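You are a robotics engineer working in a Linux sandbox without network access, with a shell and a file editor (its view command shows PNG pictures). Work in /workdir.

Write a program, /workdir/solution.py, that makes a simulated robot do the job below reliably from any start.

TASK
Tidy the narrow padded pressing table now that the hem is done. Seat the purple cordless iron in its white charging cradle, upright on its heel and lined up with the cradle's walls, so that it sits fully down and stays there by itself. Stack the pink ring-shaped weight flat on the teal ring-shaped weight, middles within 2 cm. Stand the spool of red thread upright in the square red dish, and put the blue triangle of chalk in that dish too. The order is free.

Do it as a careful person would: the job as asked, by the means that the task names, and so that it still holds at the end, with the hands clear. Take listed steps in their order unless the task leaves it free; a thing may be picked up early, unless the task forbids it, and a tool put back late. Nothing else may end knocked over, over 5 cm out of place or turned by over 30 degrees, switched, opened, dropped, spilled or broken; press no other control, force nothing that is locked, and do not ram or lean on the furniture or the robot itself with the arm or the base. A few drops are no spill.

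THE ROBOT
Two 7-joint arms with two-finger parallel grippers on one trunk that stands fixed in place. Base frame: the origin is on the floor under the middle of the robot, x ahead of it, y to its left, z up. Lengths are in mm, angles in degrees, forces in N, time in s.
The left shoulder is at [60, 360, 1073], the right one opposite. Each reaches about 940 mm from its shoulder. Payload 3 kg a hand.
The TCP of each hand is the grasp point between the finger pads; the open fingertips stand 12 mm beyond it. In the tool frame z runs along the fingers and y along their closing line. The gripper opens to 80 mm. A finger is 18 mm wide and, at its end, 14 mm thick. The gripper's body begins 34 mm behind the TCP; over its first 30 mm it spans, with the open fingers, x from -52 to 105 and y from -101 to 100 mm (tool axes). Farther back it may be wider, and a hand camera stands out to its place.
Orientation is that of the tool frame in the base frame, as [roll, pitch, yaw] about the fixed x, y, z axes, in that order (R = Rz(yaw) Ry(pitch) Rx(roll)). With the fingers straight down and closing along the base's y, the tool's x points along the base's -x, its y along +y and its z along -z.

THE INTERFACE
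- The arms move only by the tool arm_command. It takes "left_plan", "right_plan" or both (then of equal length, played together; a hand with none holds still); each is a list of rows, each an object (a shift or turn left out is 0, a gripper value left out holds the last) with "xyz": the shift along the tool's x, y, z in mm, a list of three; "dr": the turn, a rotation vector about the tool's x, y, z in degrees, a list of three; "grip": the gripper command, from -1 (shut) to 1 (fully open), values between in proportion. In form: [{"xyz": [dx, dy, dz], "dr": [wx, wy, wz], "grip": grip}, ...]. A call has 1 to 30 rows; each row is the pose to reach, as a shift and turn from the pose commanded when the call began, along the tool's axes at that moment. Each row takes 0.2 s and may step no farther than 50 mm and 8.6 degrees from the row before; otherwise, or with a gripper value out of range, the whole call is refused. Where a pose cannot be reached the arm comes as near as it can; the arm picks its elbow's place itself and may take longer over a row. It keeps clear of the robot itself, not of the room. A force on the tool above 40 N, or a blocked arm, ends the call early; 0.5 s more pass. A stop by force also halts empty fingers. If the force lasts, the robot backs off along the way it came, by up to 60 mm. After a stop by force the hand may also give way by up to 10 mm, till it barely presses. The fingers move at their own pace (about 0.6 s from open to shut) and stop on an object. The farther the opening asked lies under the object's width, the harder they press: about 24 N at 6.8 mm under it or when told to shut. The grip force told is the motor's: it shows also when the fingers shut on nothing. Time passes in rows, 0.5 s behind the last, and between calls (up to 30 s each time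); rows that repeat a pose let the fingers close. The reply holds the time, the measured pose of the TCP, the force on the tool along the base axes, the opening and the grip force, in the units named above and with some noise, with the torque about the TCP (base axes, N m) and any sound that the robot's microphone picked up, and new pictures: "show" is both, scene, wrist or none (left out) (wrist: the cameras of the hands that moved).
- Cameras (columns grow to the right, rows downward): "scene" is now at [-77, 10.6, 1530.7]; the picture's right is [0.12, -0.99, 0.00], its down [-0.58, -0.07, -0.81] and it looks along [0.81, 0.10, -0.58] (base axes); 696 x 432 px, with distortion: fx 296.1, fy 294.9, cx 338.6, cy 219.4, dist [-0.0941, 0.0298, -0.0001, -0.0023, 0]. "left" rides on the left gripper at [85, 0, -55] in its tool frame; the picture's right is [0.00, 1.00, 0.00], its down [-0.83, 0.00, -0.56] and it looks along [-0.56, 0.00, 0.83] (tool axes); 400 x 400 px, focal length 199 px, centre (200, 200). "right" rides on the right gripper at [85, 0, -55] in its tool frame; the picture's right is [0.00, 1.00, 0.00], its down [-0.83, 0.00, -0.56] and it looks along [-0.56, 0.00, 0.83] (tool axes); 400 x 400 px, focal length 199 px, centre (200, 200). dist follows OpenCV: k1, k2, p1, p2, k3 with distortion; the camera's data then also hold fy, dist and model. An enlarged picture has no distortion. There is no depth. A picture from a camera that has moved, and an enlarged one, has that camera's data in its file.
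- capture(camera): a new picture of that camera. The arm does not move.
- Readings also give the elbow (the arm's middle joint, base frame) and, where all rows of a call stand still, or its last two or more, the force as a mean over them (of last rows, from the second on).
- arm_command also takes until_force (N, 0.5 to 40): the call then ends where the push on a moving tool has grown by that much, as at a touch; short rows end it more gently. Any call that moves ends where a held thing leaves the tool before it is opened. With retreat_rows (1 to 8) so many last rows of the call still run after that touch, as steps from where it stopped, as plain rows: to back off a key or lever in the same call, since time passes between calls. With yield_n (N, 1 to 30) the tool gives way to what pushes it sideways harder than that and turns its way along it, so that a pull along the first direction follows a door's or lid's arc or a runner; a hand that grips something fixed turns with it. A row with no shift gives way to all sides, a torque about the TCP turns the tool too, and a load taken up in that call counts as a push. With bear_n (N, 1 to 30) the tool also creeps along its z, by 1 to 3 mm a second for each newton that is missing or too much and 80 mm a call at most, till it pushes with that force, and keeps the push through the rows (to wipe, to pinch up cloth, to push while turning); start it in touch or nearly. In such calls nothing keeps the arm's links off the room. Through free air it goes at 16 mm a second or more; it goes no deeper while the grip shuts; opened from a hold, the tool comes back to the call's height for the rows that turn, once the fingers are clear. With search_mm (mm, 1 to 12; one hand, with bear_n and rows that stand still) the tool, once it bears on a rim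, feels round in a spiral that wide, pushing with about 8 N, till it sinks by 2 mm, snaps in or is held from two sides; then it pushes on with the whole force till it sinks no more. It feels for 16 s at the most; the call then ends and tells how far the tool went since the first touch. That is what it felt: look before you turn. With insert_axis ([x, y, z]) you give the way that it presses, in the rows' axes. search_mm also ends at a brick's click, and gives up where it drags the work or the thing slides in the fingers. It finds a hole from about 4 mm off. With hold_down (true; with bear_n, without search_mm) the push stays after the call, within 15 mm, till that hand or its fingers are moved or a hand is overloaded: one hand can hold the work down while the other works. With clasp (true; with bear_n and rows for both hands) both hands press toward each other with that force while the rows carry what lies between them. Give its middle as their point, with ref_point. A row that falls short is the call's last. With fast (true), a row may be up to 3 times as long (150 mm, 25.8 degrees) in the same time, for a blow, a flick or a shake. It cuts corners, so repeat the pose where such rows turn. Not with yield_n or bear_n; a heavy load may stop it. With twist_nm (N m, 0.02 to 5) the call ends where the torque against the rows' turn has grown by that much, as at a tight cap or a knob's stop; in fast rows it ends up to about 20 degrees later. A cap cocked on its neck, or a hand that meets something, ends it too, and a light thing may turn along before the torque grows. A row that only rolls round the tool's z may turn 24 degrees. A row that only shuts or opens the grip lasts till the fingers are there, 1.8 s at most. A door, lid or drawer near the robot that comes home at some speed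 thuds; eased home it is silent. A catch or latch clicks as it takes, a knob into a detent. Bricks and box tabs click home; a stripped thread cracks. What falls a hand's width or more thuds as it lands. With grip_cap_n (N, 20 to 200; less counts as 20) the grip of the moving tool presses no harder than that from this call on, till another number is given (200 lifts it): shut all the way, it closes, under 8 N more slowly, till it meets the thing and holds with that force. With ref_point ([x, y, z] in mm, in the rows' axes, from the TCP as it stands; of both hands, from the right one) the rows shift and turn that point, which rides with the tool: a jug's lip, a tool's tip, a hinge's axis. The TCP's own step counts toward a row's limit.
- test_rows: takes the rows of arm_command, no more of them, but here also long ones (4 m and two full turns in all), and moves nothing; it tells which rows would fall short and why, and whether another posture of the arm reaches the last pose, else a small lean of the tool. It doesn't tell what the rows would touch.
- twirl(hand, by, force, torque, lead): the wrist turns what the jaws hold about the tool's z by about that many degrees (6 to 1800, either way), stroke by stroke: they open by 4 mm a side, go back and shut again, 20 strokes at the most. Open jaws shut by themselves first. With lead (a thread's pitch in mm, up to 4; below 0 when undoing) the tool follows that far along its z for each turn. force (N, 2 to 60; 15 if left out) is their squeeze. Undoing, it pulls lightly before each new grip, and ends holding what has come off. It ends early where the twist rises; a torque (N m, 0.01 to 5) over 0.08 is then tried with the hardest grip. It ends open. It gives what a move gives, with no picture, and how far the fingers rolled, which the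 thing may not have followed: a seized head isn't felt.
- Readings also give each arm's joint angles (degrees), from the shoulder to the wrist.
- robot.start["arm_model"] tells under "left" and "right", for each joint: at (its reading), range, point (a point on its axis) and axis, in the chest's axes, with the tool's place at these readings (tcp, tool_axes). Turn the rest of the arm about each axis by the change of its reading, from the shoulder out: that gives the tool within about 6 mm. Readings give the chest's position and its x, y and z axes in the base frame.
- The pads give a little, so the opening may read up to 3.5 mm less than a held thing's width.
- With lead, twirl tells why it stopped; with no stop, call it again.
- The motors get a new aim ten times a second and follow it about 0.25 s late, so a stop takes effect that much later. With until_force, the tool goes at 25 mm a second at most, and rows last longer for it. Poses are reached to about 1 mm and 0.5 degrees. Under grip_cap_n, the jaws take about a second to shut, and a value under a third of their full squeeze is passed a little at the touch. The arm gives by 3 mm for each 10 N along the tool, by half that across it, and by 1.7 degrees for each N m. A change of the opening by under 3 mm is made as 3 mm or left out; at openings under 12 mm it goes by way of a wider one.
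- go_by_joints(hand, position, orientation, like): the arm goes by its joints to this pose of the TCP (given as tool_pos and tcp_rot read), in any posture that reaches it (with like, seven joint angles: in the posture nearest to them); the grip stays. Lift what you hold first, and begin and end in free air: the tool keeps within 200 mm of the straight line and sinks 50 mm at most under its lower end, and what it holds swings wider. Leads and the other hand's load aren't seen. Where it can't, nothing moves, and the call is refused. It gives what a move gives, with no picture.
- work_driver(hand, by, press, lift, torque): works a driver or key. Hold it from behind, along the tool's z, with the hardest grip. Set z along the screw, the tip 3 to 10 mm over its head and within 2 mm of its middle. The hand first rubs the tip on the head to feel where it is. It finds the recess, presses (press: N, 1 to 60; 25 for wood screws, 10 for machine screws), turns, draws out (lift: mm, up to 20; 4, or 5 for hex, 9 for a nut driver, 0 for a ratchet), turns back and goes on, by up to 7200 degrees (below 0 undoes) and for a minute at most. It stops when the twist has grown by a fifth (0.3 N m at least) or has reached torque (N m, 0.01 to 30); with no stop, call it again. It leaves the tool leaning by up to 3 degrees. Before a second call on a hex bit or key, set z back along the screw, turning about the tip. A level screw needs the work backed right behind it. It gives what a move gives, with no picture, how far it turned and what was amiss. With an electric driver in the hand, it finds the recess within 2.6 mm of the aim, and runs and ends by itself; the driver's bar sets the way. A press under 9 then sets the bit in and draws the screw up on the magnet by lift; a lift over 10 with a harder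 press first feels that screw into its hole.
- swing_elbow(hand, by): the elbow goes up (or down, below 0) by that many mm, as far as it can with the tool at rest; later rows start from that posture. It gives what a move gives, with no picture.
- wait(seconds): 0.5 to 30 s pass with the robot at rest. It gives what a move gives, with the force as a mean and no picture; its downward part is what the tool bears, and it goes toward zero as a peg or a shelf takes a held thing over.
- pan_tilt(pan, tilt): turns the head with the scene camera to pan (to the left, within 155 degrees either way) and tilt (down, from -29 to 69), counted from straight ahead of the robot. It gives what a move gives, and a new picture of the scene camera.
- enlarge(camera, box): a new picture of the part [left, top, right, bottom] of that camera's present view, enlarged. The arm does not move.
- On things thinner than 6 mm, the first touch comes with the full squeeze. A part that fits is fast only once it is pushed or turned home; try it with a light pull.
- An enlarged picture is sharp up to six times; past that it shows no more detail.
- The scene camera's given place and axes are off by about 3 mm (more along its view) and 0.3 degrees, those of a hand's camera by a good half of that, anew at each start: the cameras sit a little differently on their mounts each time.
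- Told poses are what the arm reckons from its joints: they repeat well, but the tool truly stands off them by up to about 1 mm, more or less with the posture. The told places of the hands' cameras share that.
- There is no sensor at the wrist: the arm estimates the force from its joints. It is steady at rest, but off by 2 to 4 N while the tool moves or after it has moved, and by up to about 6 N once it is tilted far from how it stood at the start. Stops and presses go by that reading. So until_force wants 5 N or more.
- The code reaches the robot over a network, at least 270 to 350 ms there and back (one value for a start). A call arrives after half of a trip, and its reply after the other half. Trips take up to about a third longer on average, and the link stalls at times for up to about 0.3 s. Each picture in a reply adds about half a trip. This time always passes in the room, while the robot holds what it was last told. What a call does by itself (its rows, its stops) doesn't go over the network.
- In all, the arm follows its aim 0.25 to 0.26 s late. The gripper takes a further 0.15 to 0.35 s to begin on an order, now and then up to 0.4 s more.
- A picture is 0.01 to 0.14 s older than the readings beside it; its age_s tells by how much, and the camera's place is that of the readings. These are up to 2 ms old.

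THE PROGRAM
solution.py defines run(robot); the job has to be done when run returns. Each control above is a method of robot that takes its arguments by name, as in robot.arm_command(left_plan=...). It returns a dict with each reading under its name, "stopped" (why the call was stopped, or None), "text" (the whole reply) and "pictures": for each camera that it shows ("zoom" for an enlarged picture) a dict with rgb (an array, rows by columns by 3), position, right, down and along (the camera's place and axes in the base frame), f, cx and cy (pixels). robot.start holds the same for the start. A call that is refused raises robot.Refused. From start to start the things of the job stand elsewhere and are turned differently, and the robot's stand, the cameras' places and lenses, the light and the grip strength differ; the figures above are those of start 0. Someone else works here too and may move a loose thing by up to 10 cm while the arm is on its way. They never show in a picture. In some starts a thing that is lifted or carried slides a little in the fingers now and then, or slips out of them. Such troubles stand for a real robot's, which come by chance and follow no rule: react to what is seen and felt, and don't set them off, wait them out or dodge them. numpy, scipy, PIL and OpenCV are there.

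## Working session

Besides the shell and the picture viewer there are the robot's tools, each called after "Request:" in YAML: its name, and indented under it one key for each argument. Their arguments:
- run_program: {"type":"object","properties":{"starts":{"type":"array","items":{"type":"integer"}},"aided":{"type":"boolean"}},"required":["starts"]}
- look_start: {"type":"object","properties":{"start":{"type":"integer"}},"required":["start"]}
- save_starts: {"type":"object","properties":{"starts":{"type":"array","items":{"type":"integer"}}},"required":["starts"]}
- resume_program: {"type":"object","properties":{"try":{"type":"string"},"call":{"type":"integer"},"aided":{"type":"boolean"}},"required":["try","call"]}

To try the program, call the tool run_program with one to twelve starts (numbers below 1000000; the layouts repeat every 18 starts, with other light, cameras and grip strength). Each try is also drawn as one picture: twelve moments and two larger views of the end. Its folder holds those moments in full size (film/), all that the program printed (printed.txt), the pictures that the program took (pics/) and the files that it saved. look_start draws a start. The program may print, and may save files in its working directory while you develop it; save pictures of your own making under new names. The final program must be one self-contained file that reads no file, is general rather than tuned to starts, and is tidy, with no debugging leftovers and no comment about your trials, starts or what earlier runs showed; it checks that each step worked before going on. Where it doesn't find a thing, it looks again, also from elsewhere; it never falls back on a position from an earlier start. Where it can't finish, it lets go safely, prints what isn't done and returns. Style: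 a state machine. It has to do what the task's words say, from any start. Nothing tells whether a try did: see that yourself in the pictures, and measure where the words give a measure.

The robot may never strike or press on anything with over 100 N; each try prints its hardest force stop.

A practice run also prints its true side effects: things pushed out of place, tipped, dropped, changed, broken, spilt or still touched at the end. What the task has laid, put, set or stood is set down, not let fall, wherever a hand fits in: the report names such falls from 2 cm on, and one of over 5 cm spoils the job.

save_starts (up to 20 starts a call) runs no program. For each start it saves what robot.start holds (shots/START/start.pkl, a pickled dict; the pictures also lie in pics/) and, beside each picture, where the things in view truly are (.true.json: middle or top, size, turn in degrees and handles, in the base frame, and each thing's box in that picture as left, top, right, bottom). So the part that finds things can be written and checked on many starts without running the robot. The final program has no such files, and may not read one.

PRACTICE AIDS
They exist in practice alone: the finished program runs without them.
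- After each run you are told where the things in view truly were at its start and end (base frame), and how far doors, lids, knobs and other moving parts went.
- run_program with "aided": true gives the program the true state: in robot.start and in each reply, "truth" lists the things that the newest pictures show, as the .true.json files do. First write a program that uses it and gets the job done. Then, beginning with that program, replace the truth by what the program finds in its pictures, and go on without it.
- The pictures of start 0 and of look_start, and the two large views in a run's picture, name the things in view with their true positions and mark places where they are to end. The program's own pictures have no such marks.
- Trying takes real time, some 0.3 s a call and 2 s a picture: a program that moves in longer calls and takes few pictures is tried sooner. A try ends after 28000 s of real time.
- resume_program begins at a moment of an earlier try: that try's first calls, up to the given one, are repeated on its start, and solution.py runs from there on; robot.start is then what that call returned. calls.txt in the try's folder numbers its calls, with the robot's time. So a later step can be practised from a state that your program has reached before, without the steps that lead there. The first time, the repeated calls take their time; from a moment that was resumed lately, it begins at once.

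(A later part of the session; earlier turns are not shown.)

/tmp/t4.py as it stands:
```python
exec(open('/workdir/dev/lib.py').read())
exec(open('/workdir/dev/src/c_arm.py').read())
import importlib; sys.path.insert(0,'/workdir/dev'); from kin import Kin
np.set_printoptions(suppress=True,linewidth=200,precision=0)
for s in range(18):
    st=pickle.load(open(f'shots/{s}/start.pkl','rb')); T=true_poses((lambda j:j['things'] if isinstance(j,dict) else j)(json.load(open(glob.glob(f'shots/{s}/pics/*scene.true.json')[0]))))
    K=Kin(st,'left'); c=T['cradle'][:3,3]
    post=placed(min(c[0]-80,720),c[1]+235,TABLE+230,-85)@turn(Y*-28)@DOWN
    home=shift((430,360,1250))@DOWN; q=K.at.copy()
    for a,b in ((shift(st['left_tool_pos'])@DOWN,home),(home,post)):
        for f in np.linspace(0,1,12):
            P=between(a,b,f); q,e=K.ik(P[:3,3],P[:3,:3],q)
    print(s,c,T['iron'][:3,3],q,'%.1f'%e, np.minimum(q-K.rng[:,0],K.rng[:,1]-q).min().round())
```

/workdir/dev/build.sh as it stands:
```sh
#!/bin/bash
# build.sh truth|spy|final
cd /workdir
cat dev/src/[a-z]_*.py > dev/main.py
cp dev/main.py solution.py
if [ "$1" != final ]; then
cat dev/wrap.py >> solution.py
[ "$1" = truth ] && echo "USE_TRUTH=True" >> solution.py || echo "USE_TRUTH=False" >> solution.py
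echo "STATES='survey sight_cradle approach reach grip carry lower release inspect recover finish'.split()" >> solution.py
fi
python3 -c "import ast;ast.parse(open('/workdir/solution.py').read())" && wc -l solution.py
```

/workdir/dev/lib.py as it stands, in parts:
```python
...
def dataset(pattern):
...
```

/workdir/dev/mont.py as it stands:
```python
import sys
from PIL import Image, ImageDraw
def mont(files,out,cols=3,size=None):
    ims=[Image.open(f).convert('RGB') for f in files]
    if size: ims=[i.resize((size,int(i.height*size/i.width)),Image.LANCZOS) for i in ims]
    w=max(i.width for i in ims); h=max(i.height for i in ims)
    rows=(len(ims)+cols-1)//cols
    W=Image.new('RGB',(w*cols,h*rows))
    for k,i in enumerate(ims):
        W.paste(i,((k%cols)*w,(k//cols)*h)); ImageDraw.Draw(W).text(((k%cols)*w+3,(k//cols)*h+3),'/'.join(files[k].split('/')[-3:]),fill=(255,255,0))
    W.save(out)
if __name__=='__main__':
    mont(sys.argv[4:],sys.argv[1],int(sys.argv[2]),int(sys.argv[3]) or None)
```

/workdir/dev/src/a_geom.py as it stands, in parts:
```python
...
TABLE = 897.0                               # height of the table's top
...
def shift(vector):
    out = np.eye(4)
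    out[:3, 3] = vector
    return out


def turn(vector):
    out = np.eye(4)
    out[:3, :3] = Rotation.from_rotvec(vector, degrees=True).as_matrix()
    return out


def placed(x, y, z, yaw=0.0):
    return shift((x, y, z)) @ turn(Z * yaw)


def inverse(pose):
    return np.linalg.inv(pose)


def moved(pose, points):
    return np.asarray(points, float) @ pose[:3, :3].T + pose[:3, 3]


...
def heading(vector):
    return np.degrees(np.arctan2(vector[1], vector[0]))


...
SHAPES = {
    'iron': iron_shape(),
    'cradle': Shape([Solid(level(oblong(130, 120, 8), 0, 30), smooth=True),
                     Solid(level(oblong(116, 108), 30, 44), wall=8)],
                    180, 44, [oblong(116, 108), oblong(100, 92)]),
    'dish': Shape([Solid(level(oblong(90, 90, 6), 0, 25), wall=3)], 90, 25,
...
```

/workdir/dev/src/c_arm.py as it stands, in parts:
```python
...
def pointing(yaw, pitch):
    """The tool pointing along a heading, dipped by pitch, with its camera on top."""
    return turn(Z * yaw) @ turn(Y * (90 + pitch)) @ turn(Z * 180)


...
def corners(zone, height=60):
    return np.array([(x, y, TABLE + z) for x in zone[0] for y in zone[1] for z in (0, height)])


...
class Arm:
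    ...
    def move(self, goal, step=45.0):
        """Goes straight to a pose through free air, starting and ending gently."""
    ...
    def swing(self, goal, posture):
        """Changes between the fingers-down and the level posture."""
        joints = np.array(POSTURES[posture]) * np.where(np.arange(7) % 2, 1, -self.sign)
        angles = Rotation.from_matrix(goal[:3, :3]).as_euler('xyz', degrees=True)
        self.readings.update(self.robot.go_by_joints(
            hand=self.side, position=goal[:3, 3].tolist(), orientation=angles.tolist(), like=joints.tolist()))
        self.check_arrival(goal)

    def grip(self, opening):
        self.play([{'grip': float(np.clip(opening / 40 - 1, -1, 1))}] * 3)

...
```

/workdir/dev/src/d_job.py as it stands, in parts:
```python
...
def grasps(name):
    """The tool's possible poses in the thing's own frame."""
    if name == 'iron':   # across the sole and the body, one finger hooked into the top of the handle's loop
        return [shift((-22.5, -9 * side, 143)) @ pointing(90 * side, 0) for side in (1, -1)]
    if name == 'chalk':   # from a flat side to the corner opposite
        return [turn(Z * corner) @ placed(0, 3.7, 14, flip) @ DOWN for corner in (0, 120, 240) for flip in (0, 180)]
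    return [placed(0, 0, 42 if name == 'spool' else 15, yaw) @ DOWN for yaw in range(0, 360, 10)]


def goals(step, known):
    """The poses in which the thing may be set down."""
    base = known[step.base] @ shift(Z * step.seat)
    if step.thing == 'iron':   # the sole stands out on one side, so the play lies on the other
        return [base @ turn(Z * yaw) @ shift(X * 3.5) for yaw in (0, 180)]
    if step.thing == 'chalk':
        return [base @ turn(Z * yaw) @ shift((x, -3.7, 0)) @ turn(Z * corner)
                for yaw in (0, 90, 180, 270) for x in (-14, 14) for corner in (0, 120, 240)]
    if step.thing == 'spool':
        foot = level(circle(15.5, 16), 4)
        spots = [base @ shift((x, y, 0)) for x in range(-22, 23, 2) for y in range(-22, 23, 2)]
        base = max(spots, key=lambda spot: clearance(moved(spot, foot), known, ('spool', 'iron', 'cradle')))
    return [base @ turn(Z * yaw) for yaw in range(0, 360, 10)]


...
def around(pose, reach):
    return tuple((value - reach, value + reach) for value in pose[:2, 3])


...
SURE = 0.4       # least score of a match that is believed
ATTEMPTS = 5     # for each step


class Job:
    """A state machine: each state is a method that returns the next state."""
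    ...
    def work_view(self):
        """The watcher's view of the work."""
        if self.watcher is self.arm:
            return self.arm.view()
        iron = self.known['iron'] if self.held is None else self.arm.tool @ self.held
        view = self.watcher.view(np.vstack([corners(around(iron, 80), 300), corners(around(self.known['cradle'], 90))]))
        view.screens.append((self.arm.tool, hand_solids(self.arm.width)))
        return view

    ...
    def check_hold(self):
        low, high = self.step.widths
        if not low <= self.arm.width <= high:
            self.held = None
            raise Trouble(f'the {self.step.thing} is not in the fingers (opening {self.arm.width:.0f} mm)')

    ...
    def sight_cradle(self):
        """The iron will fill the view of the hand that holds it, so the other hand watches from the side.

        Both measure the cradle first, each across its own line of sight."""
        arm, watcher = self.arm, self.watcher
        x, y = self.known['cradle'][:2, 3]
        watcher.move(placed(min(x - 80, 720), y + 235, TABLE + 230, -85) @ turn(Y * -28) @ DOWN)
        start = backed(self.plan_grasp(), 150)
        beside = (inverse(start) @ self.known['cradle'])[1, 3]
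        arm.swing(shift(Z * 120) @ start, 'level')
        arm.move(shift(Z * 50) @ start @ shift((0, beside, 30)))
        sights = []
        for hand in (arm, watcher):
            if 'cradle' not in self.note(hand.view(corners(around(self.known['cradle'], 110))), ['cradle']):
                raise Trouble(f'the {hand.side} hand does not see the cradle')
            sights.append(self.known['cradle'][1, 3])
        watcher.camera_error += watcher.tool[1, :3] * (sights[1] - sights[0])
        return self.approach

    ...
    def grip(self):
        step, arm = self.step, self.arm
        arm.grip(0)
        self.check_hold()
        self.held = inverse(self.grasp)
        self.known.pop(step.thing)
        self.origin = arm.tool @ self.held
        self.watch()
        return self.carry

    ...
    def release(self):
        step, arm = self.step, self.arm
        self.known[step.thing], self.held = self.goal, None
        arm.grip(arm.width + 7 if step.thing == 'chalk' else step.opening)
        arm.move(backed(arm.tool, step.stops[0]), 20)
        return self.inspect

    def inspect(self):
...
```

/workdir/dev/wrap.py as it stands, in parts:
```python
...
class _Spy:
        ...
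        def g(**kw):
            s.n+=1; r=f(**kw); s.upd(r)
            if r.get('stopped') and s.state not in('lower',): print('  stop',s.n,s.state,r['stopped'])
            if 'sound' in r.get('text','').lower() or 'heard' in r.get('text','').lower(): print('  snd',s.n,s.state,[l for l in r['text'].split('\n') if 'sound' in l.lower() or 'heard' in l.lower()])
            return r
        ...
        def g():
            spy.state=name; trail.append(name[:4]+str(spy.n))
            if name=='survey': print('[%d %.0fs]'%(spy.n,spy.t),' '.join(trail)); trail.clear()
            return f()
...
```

Request:
run_program:
  starts: [3,15,16]
  aided: true

```text
start 3: the program ran to its end; ended at 205 s after 117 calls; force stops 0; side effects: none; picture: runs/012_start3/film.png
truly, at the start (base frame, mm): cordless iron middle [594.0, -89.0, 1022.0], turned -89.0 degrees; iron charging base top [791.0, 19.0, 927.0], turned -89.0 degrees; pattern weight middle [500.0, 85.0, 904.0], turned -25.0 degrees; pattern weight middle [614.0, 31.0, 904.0], turned -178.0 degrees; thread spool middle [433.0, -68.0, 923.0], turned 56.0 degrees; red sorting dish middle [325.0, -29.0, 909.0], turned 101.0 degrees; tailors chalk middle [346.0, 95.0, 901.0], turned -17.0 degrees; door magnet middle [826.0, -432.0, 1240.0], turned -89.0 degrees; cordless iron heat dial middle [594.0, -104.0, 982.0], turned to 0.0 degrees (shut 0.0, open 180.0); iron charging base middle [791.0, 19.0, 919.0], turned -89.0 degrees; thimble middle [325.0, -133.0, 909.0], turned -89.0 degrees; left locker left door middle [833.0, -454.0, 825.0], turned to 0.0 degrees (shut 0.0, open 100.0)
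truly, at the end (base frame, mm): cordless iron middle [790.0, 13.0, 1052.0], turned -87.0 degrees; iron charging base top [791.0, 19.0, 927.0], turned -88.0 degrees; pattern weight middle [616.0, 31.0, 918.0], turned -20.0 degrees; pattern weight middle [614.0, 31.0, 904.0], turned -178.0 degrees; thread spool middle [305.0, -15.0, 927.0], turned 61.0 degrees; red sorting dish middle [325.0, -29.0, 909.0], turned 101.0 degrees; tailors chalk middle [339.0, -26.0, 905.0], turned 11.0 degrees; door magnet middle [826.0, -432.0, 1240.0], turned -89.0 degrees; thimble middle [325.0, -133.0, 909.0], turned -89.0 degrees
truly, parts that move: cordless iron heat dial turns from 0 (shut) to 180 (open) degrees: 0 at the start, 0 to 0 on the way, 0 at the end; left locker left door turns from 0 (shut) to 100 (open) degrees: 0 at the start, 0 to 0 on the way, 0 at the end; left leaf's pull-out prop slides from 0 (shut) to 160 (open) mm: 0 at the start, 0 to 0 on the way, 0 at the end; right leaf's pull-out prop slides from 0 (shut) to 160 (open) mm: 0 at the start, 0 to 0 on the way, 0 at the end; left table leaf turns from 0 (shut) to 90 (open) degrees: -0 at the start, -0 to -0 on the way, -0 at the end; treadle top right drawer slides from 0 (shut) to 240 (open) mm: 0 at the start, 0 to 0 on the way, 0 at the end; right table leaf turns from 0 (shut) to 90 (open) degrees: -0 at the start, -0 to -0 on the way, -0 at the end
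[0 0s] surv0
solution.py:1015: UserWarning: Gimbal lock detected. Setting third angle to zero since it is not possible to uniquely determine all angles.
  return f()
  ## moved iron [594.0, -89.0, 1022.0] -89.0 -> [600.0, -90.0, 1022.0] -86.0 tilt 0 in reach
[39 61s] sigh4 appr9 reac12 grip19 carr22 carr25 carr28 carr31 lowe31 rele35 insp37 surv39
  ## moved chalk [346.0, 95.0, 901.0] -17.0 -> [416.0, 29.0, 901.0] -23.0 tilt 0 in reach
[69 118s] appr43 reac46 appr50 reac52 grip57 carr59 carr61 carr63 lowe63 rele66 insp68 surv69
[93 162s] appr71 reac74 grip79 carr81 carr83 carr85 carr87 lowe87 rele90 insp92 surv93
[115 200s] appr95 reac98 grip103 carr105 carr107 carr109 lowe109 rele112 insp114 surv115
All done.
calls 117 time 204.7 cpu 6

start 15: the program ran to its end; ended at 197 s after 110 calls; force stops 0; side effects: none; picture: runs/012_start15/film.png
truly, at the start (base frame, mm): cordless iron middle [672.0, -93.0, 1022.0], turned -91.0 degrees; iron charging base top [874.0, 8.0, 927.0], turned -91.0 degrees; pattern weight middle [590.0, 56.0, 904.0], turned 169.0 degrees; pattern weight middle [747.0, 59.0, 904.0], turned 116.0 degrees; thread spool middle [436.0, -128.0, 923.0], turned 88.0 degrees; red sorting dish middle [433.0, -26.0, 909.0], turned -91.0 degrees; tailors chalk middle [465.0, 99.0, 901.0], turned 92.0 degrees; thimble middle [402.0, -126.0, 909.0], turned -91.0 degrees; cordless iron heat dial middle [672.0, -107.0, 982.0], turned to 0.0 degrees (shut 0.0, open 180.0)
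truly, at the end (base frame, mm): cordless iron middle [876.0, 1.0, 1052.0], turned -90.0 degrees; iron charging base top [874.0, 8.0, 927.0], turned -91.0 degrees; pattern weight middle [747.0, 59.0, 918.0], turned 162.0 degrees; pattern weight middle [747.0, 59.0, 904.0], turned 116.0 degrees; thread spool middle [455.0, -45.0, 927.0], turned 89.0 degrees; red sorting dish middle [434.0, -26.0, 909.0], turned -91.0 degrees; tailors chalk middle [431.0, -9.0, 905.0], turned 29.0 degrees; thimble middle [402.0, -126.0, 909.0], turned -91.0 degrees
truly, parts that move: cordless iron heat dial turns from 0 (shut) to 180 (open) degrees: 0 at the start, 0 to 0 on the way, 0 at the end; left leaf's pull-out prop slides from 0 (shut) to 160 (open) mm: 0 at the start, 0 to 0 on the way, 0 at the end; right leaf's pull-out prop slides from 0 (shut) to 160 (open) mm: 0 at the start, 0 to 0 on the way, 0 at the end; left table leaf turns from 0 (shut) to 90 (open) degrees: -0 at the start, -0 to -0 on the way, -0 at the end; treadle top right drawer slides from 0 (shut) to 240 (open) mm: 0 at the start, 0 to 0 on the way, 0 at the end; right table leaf turns from 0 (shut) to 90 (open) degrees: -0 at the start, -0 to -0 on the way, -0 at the end
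[0 0s] surv0
solution.py:1015: UserWarning: Gimbal lock detected. Setting third angle to zero since it is not possible to uniquely determine all angles.
  return f()
  ## moved iron [672.0, -93.0, 1022.0] -91.0 -> [677.0, -95.0, 1022.0] -87.0 tilt 1 in reach
[39 60s] sigh4 appr9 reac12 grip19 carr22 carr25 carr28 carr31 lowe31 rele35 insp37 surv39
[63 110s] appr43 reac46 grip51 carr53 carr55 carr57 lowe57 rele60 insp62 surv63
[84 150s] appr65 reac67 grip72 carr74 carr76 carr78 lowe78 rele81 insp83 surv84
[108 192s] appr86 reac89 grip94 carr96 carr98 carr100 carr102 lowe102 rele105 insp107 surv108
All done.
calls 110 time 196.5 cpu 6

start 16: the program ran to its end; ended at 191 s after 110 calls; force stops 0; side effects: none; picture: runs/012_start16/film.png
truly, at the start (base frame, mm): cordless iron middle [570.0, -3.0, 1022.0], turned -86.0 degrees; iron charging base top [762.0, 114.0, 927.0], turned -86.0 degrees; pattern weight middle [468.0, 132.0, 904.0], turned -14.0 degrees; pattern weight middle [580.0, 117.0, 904.0], turned -21.0 degrees; thread spool middle [483.0, 11.0, 923.0], turned -86.0 degrees; red sorting dish middle [326.0, 43.0, 909.0], turned -86.0 degrees; tailors chalk middle [316.0, 125.0, 901.0], turned -14.0 degrees; cordless iron heat dial middle [571.0, -18.0, 982.0], turned to 0.0 degrees (shut 0.0, open 180.0); door magnet middle [818.0, -335.0, 1240.0], turned -86.0 degrees; thimble middle [303.0, -59.0, 909.0], turned -86.0 degrees; iron charging base middle [762.0, 114.0, 919.0], turned -86.0 degrees
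truly, at the end (base frame, mm): cordless iron middle [763.0, 107.0, 1052.0], turned -86.0 degrees; iron charging base top [762.0, 114.0, 927.0], turned -86.0 degrees; pattern weight middle [581.0, 117.0, 918.0], turned -11.0 degrees; pattern weight middle [580.0, 117.0, 904.0], turned -21.0 degrees; thread spool middle [343.0, 26.0, 927.0], turned -86.0 degrees; red sorting dish middle [326.0, 43.0, 909.0], turned -86.0 degrees; tailors chalk middle [305.0, 47.0, 905.0], turned 64.0 degrees; door magnet middle [818.0, -335.0, 1240.0], turned -86.0 degrees
truly, parts that move: cordless iron heat dial turns from 0 (shut) to 180 (open) degrees: 0 at the start, 0 to 0 on the way, 0 at the end; right leaf's pull-out prop slides from 0 (shut) to 160 (open) mm: 0 at the start, 0 to 0 on the way, -0 at the end; left leaf's pull-out prop slides from 0 (shut) to 160 (open) mm: 0 at the start, 0 to 0 on the way, 0 at the end; left table leaf turns from 0 (shut) to 90 (open) degrees: -0 at the start, -0 to -0 on the way, -0 at the end; treadle top right drawer slides from 0 (shut) to 240 (open) mm: 0 at the start, 0 to 0 on the way, 0 at the end; right table leaf turns from 0 (shut) to 90 (open) degrees: -0 at the start, -0 to -0 on the way, -0 at the end
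[0 0s] surv0
solution.py:1015: UserWarning: Gimbal lock detected. Setting third angle to zero since it is not possible to uniquely determine all angles.
  return f()
  ## moved iron [570.0, -3.0, 1022.0] -86.0 -> [575.0, -5.0, 1022.0] -82.0 tilt 0 in reach
[39 57s] sigh4 appr9 reac12 grip19 carr22 carr25 carr28 carr31 lowe31 rele35 insp37 surv39
  ## in hand chalk [ 4. -0.  1.] tilt 0 w 36 carry 57
[63 107s] appr43 reac46 grip51 carr53 carr55 carr57 lowe57 rele60 insp62 surv63
[87 150s] appr65 reac68 grip73 carr75 carr77 carr79 carr81 lowe81 rele84 insp86 surv87
[108 186s] appr89 reac91 grip96 carr98 carr100 carr102 lowe102 rele105 insp107 surv108
All done.
calls 110 time 190.7 cpu 6
```

```bash
cd /workdir; cat > /tmp/t5.py <<'E'
exec(open('/workdir/dev/lib.py').read())
np.set_printoptions(suppress=True,linewidth=200,precision=1)
for e in dataset(sys.argv[1]):
    if e.get('thing')=='iron' and e['call']<40:
        P=e['T']['iron']; g=inverse(P)@e['tool']
        print(e['run'],e['call'],e['state'],e['cam'],'w',e['width'],'tool in iron',g[:3,3],'head %.1f'%(heading(g[:3,2])),e['raw']['iron']['centre'],e['raw']['iron']['yaw'],e['raw']['iron']['tilt'],e['raw']['iron']['handles'])
E
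python3 /tmp/t5.py '012_start16'; sed -n 12,24p runs/012_start16/calls.txt | cut -c1-250; P=runs/012_start16/pics; ls $P | grep png | head -24 | tr '\n' ' '
```

```text
012_start16 8 sight_cradle zoom w 80.0 tool in iron [-102.7 -129.6  193. ] head 90.2 [570.0, -3.0, 1022.0] -86.0 0 [[573.0, -38.0, 997.0]]
012_start16 9 sight_cradle zoom w 80.0 tool in iron [-102.7 -129.6  193. ] head 90.2 [570.0, -3.0, 1022.0] -86.0 0 [[573.0, -38.0, 997.0]]
012_start16 12 approach right w 61.1 tool in iron [ -22.3 -118.7  143.2] head 90.3 [570.0, -3.0, 1022.0] -86.0 0 [[573.0, -38.0, 997.0]]
012_start16 15 reach zoom w 61.1 tool in iron [-23.  -64.1 143.3] head 90.3 [570.0, -3.0, 1022.0] -86.0 0 [[573.0, -38.0, 997.0]]
012_start16 17 reach zoom w 61.1 tool in iron [-22.8 -33.5 142.8] head 89.7 [570.0, -3.0, 1022.0] -86.0 0 [[573.0, -38.0, 997.0]]
012_start16 19 reach zoom w 61.1 tool in iron [-24.6 -13.7 143.2] head 86.1 [575.0, -5.0, 1022.0] -82.0 0 [[580.0, -40.0, 997.0]]
012_start16 21 grip zoom w 54.6 tool in iron [-22.1 -13.6 143.3] head 86.9 [575.0, -2.0, 1022.0] -83.0 0 [[579.0, -37.0, 997.0]]
012_start16 22 grip right w 54.6 tool in iron [-22.1 -13.6 143.3] head 86.9 [575.0, -2.0, 1022.0] -83.0 0 [[579.0, -37.0, 997.0]]
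012_start16 24 carry zoom w 54.6 tool in iron [-21.8 -13.5 143.7] head 87.0 [575.0, -2.0, 1081.0] -83.0 0 [[579.0, -36.0, 1056.0]]
012_start16 25 carry right w 54.6 tool in iron [-21.8 -13.5 142.7] head 87.0 [575.0, -2.0, 1082.0] -83.0 0 [[579.0, -37.0, 1057.0]]
012_start16 27 carry zoom w 54.6 tool in iron [-21.7 -13.7 142.6] head 87.0 [686.0, 66.0, 1081.0] -83.0 0 [[691.0, 31.0, 1056.0]]
012_start16 28 carry right w 54.6 tool in iron [-21.7 -13.7 142.6] head 87.0 [686.0, 66.0, 1081.0] -83.0 0 [[691.0, 31.0, 1056.0]]
012_start16 30 carry zoom w 54.6 tool in iron [-20.9 -13.3 142.8] head 87.0 [762.0, 112.0, 1081.0] -83.0 0 [[766.0, 77.0, 1056.0]]
012_start16 31 carry right w 54.6 tool in iron [-21.9 -13.1 142.8] head 87.0 [762.0, 111.0, 1081.0] -83.0 0 [[766.0, 77.0, 1056.0]]
012_start16 34 lower zoom w 54.6 tool in iron [-21.3 -13.2 143.4] head 87.0 [762.0, 111.0, 1052.0] -83.0 0 [[766.0, 76.0, 1027.0]]
012_start16 35 lower right w 54.6 tool in iron [-21.3 -13.2 143.4] head 87.0 [762.0, 111.0, 1052.0] -83.0 0 [[766.0, 76.0, 1027.0]]
012_start16 38 inspect left w 60.5 tool in iron [ -23.7 -125.8  143. ] head 90.1 [763.0, 107.0, 1052.0] -86.0 0 [[766.0, 73.0, 1027.0]]
012_start16 39 inspect right w 60.5 tool in iron [ -23.7 -125.8  143. ] head 90.1 [763.0, 107.0, 1052.0] -86.0 0 [[766.0, 73.0, 1027.0]]
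12 20.9 s capture
13 22.1 s arm_command
14 25.8 s arm_command
15 26.2 s enlarge
16 28.8 s arm_command
17 29.2 s enlarge
18 31.7 s arm_command
19 32.0 s enlarge
20 34.1 s arm_command
21 34.5 s enlarge
22 35.1 s capture
23 36.9 s arm_command
24 37.3 s enlarge
000_left.png 000_right.png 000_scene.png 003_scene.png 004_zoom.png 010_zoom.png 011_zoom.png 014_right.png 018_zoom.png 021_zoom.png 023_zoom.png 026_zoom.png 027_right.png 029_zoom.png 030_right.png 033_zoom.png 034_right.png 036_zoom.png 037_right.png 042_zoom.png 043_right.png 047_left.png 048_right.png 053_zoom.png 
```

```bash
cd /workdir; L=""; for s in 16 3; do P=runs/012_start$s/pics; L="$L $P/011_zoom.png $P/018_zoom.png $P/026_zoom.png $P/029_zoom.png $P/036_zoom.png $P/042_zoom.png $P/047_left.png $P/048_right.png"; done; python3 dev/mont.py /tmp/m.png 4 400 $L
```

```text
Traceback (most recent call last):
  File "/workdir/dev/mont.py", line 13, in <module>
    mont(sys.argv[4:],sys.argv[1],int(sys.argv[2]),int(sys.argv[3]) or None)
    ~~~~^^^^^^^^^^^^^^^^^^^^^^^^^^^^^^^^^^^^^^^^^^^^^^^^^^^^^^^^^^^^^^^^^^^^
  File "/workdir/dev/mont.py", line 4, in mont
    ims=[Image.open(f).convert('RGB') for f in files]
         ~~~~~~~~~~^^^
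FileNotFoundError: [Errno 2] No such file or directory: 'runs/012_start3/pics/018_zoom.png'
```

View /tmp/m.png

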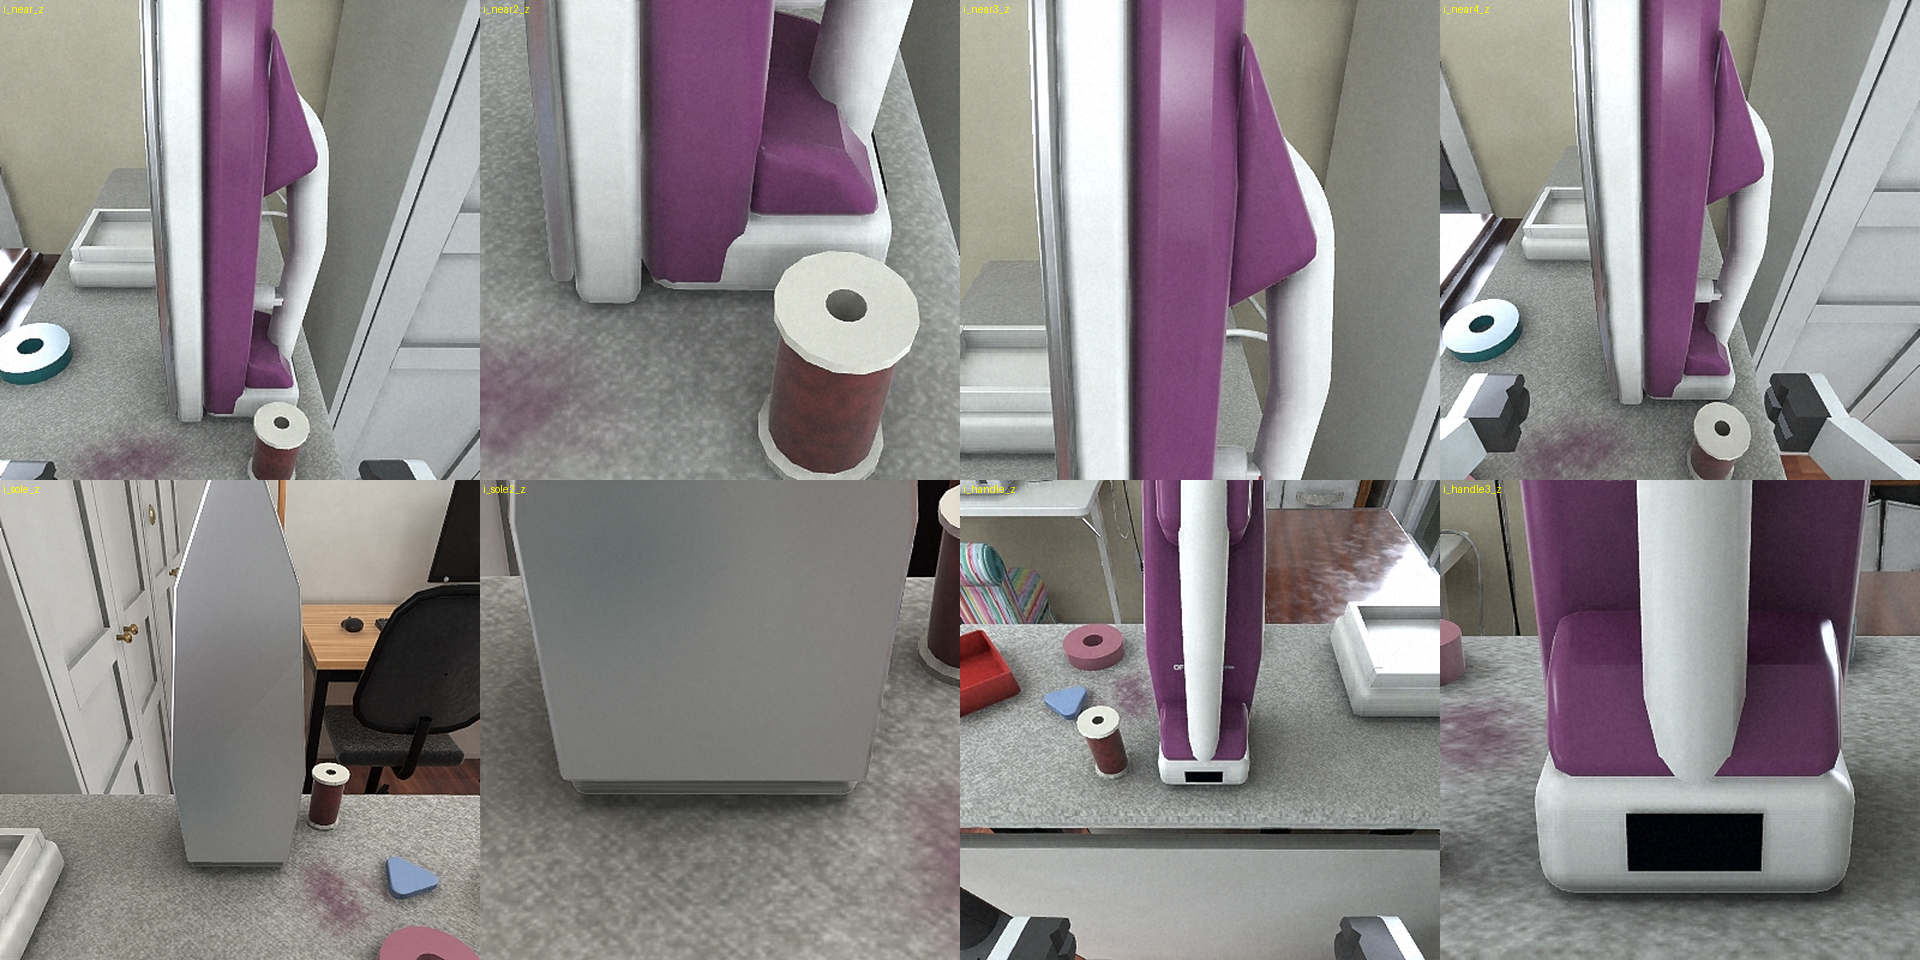

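```bash
cd /workdir; rm /tmp/m.png; cat > dev/show.py <<'E'
# show.py pattern 'python filter on e' cols size [max]
exec(open('/workdir/dev/lib.py').read())
sys.path.insert(0,'/workdir/dev'); from mont import mont
D=[e for e in dataset(sys.argv[1]) if eval(sys.argv[2])][:int(sys.argv[5]) if len(sys.argv)>5 else 16]
print([(e['run'][4:],e['call'],e['state']) for e in D]); mont([e['png'] for e in D],'/tmp/m.png',int(sys.argv[3]),int(sys.argv[4]))
E
python3 dev/show.py '012_start[13]*' "e['call'] in (9,15,24,34,38,39) and e['run']!='012_start15'" 4 400
```

```text
[('start16', 9, 'sight_cradle'), ('start16', 15, 'reach'), ('start16', 24, 'carry'), ('start16', 34, 'lower'), ('start16', 38, 'inspect'), ('start16', 39, 'inspect'), ('start3', 9, 'sight_cradle'), ('start3', 15, 'reach'), ('start3', 24, 'carry'), ('start3', 34, 'lower'), ('start3', 38, 'inspect'), ('start3', 39, 'inspect')]
```

View /tmp/m.png

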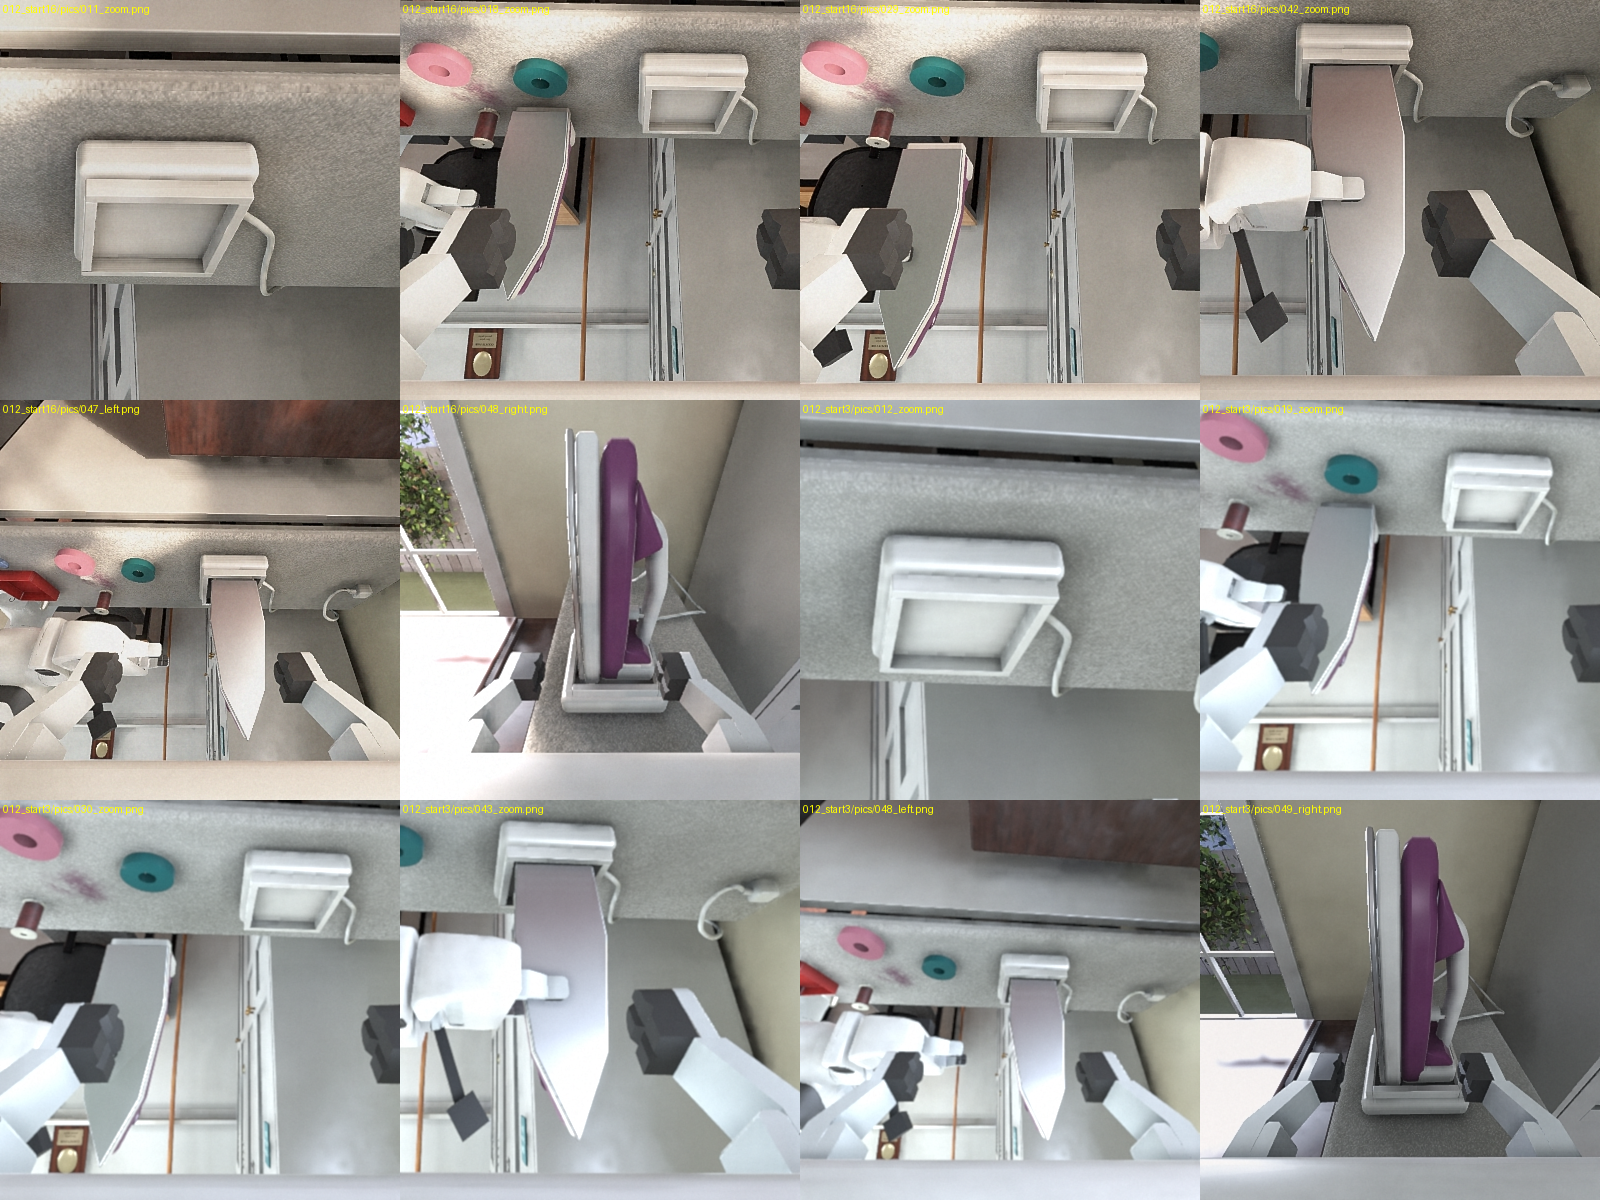

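```bash
cd /workdir; sed -i 's/c\[1\]+235,TABLE+230,-85)@turn(Y\*-28)/c[1]+225,TABLE+245,-90)@turn(Y*-48)/; s/min(c\[0\]-80,720)/c[0]-70/' /tmp/t4.py; python3 /tmp/t4.py | awk 'NR==1||NR==3||NR==12||NR==16'; python3 - <<'E'
p='dev/src/d_job.py'; s=open(p).read()
s=s.replace("""one finger hooked into the top of the handle's loop
        return [shift((-22.5, -9 * side, 143)) @ pointing(90 * side, 0) for side in (1, -1)]""","""one finger where the handle's loop is widest
        return [shift((-22.5, -12 * side, 120)) @ pointing(90 * side, 8) for side in (1, -1)]""")
s=s.replace("placed(min(x - 80, 720), y + 235, TABLE + 230, -85) @ turn(Y * -28)","placed(x - 70, y + 225, TABLE + 245, -90) @ turn(Y * -48)")
s=s.replace("""        arm.grip(0)
        self.check_hold()
        self.held = inverse(self.grasp)
        self.known.pop(step.thing)
""","""        if step.thing == 'iron':
            arm.grip(LOOSE)
            arm.move(self.known['iron'] @ self.grasp @ HOOK, 5)
        arm.grip(0)
        self.check_hold()
        self.held = inverse(arm.tool) @ self.known.pop(step.thing) if step.thing == 'iron' else inverse(self.grasp)
        self.known.pop(step.thing, None)
""")
s=s.replace("""        self.known[step.thing], self.held = self.goal, None
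""","""        self.known[step.thing], self.held = self.goal, None
        if step.thing == 'iron':
            arm.grip(LOOSE)
            arm.move(arm.tool @ inverse(HOOK), 5)
""")
s=s.replace("ATTEMPTS = 5     # for each step\n","""ATTEMPTS = 5     # for each step
HOOK = shift(X * 21) @ turn(Y * 8)   # takes the finger in the iron's loop up to its top, where it bears the weight
LOOSE = 57.2     # opening at which the fingers can do that
""")
s=s.replace("""        iron = self.known['iron'] if self.held is None else self.arm.tool @ self.held
        view = self.watcher.view(np.vstack([corners(around(iron, 80), 300), corners(around(self.known['cradle'], 90))]))""","""        iron = self.known['iron'] if self.held is None else self.arm.tool @ self.held
        outline = moved(iron, SHAPES['iron'].points * (1, 1.6, 1.1) - Z * 15)
        view = self.watcher.view(np.vstack([outline, corners(around(self.known['cradle'], 80))]))""")
open(p,'w').write(s)
p='dev/src/c_arm.py'; s=open(p).read()
s=s.replace("""        angles = Rotation.from_matrix(goal[:3, :3]).as_euler('xyz', degrees=True)
""","""        angles = Rotation.from_matrix(goal[:3, :3]).as_euler('xyz', degrees=True)
""")
open(p,'w').write(s)
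E
grep -n "as_euler" dev/src/*.py; dev/build.sh truth
```

```text
0 [879.  32. 897.] [677. -66. 897.] [ -1.  42.  -5.  55.  51.  89. -98.] 0.0 49.0
2 [775. -73. 897.] [ 566. -158.  897.] [  26.   19.  -23.   92.   58.   76. -104.] 0.0 80.0
11 [732. 117. 897.] [545.  -9. 897.] [  11.   13.  -26.   99.   51.   88. -116.] 0.0 75.0
15 [874.   8. 897.] [672. -93. 897.] [  5.  40. -12.  58.  55.  89. -99.] 0.0 52.0
dev/src/c_arm.py:93:        angles = Rotation.from_matrix(goal[:3, :3]).as_euler('xyz', degrees=True)
1054 solution.py
```

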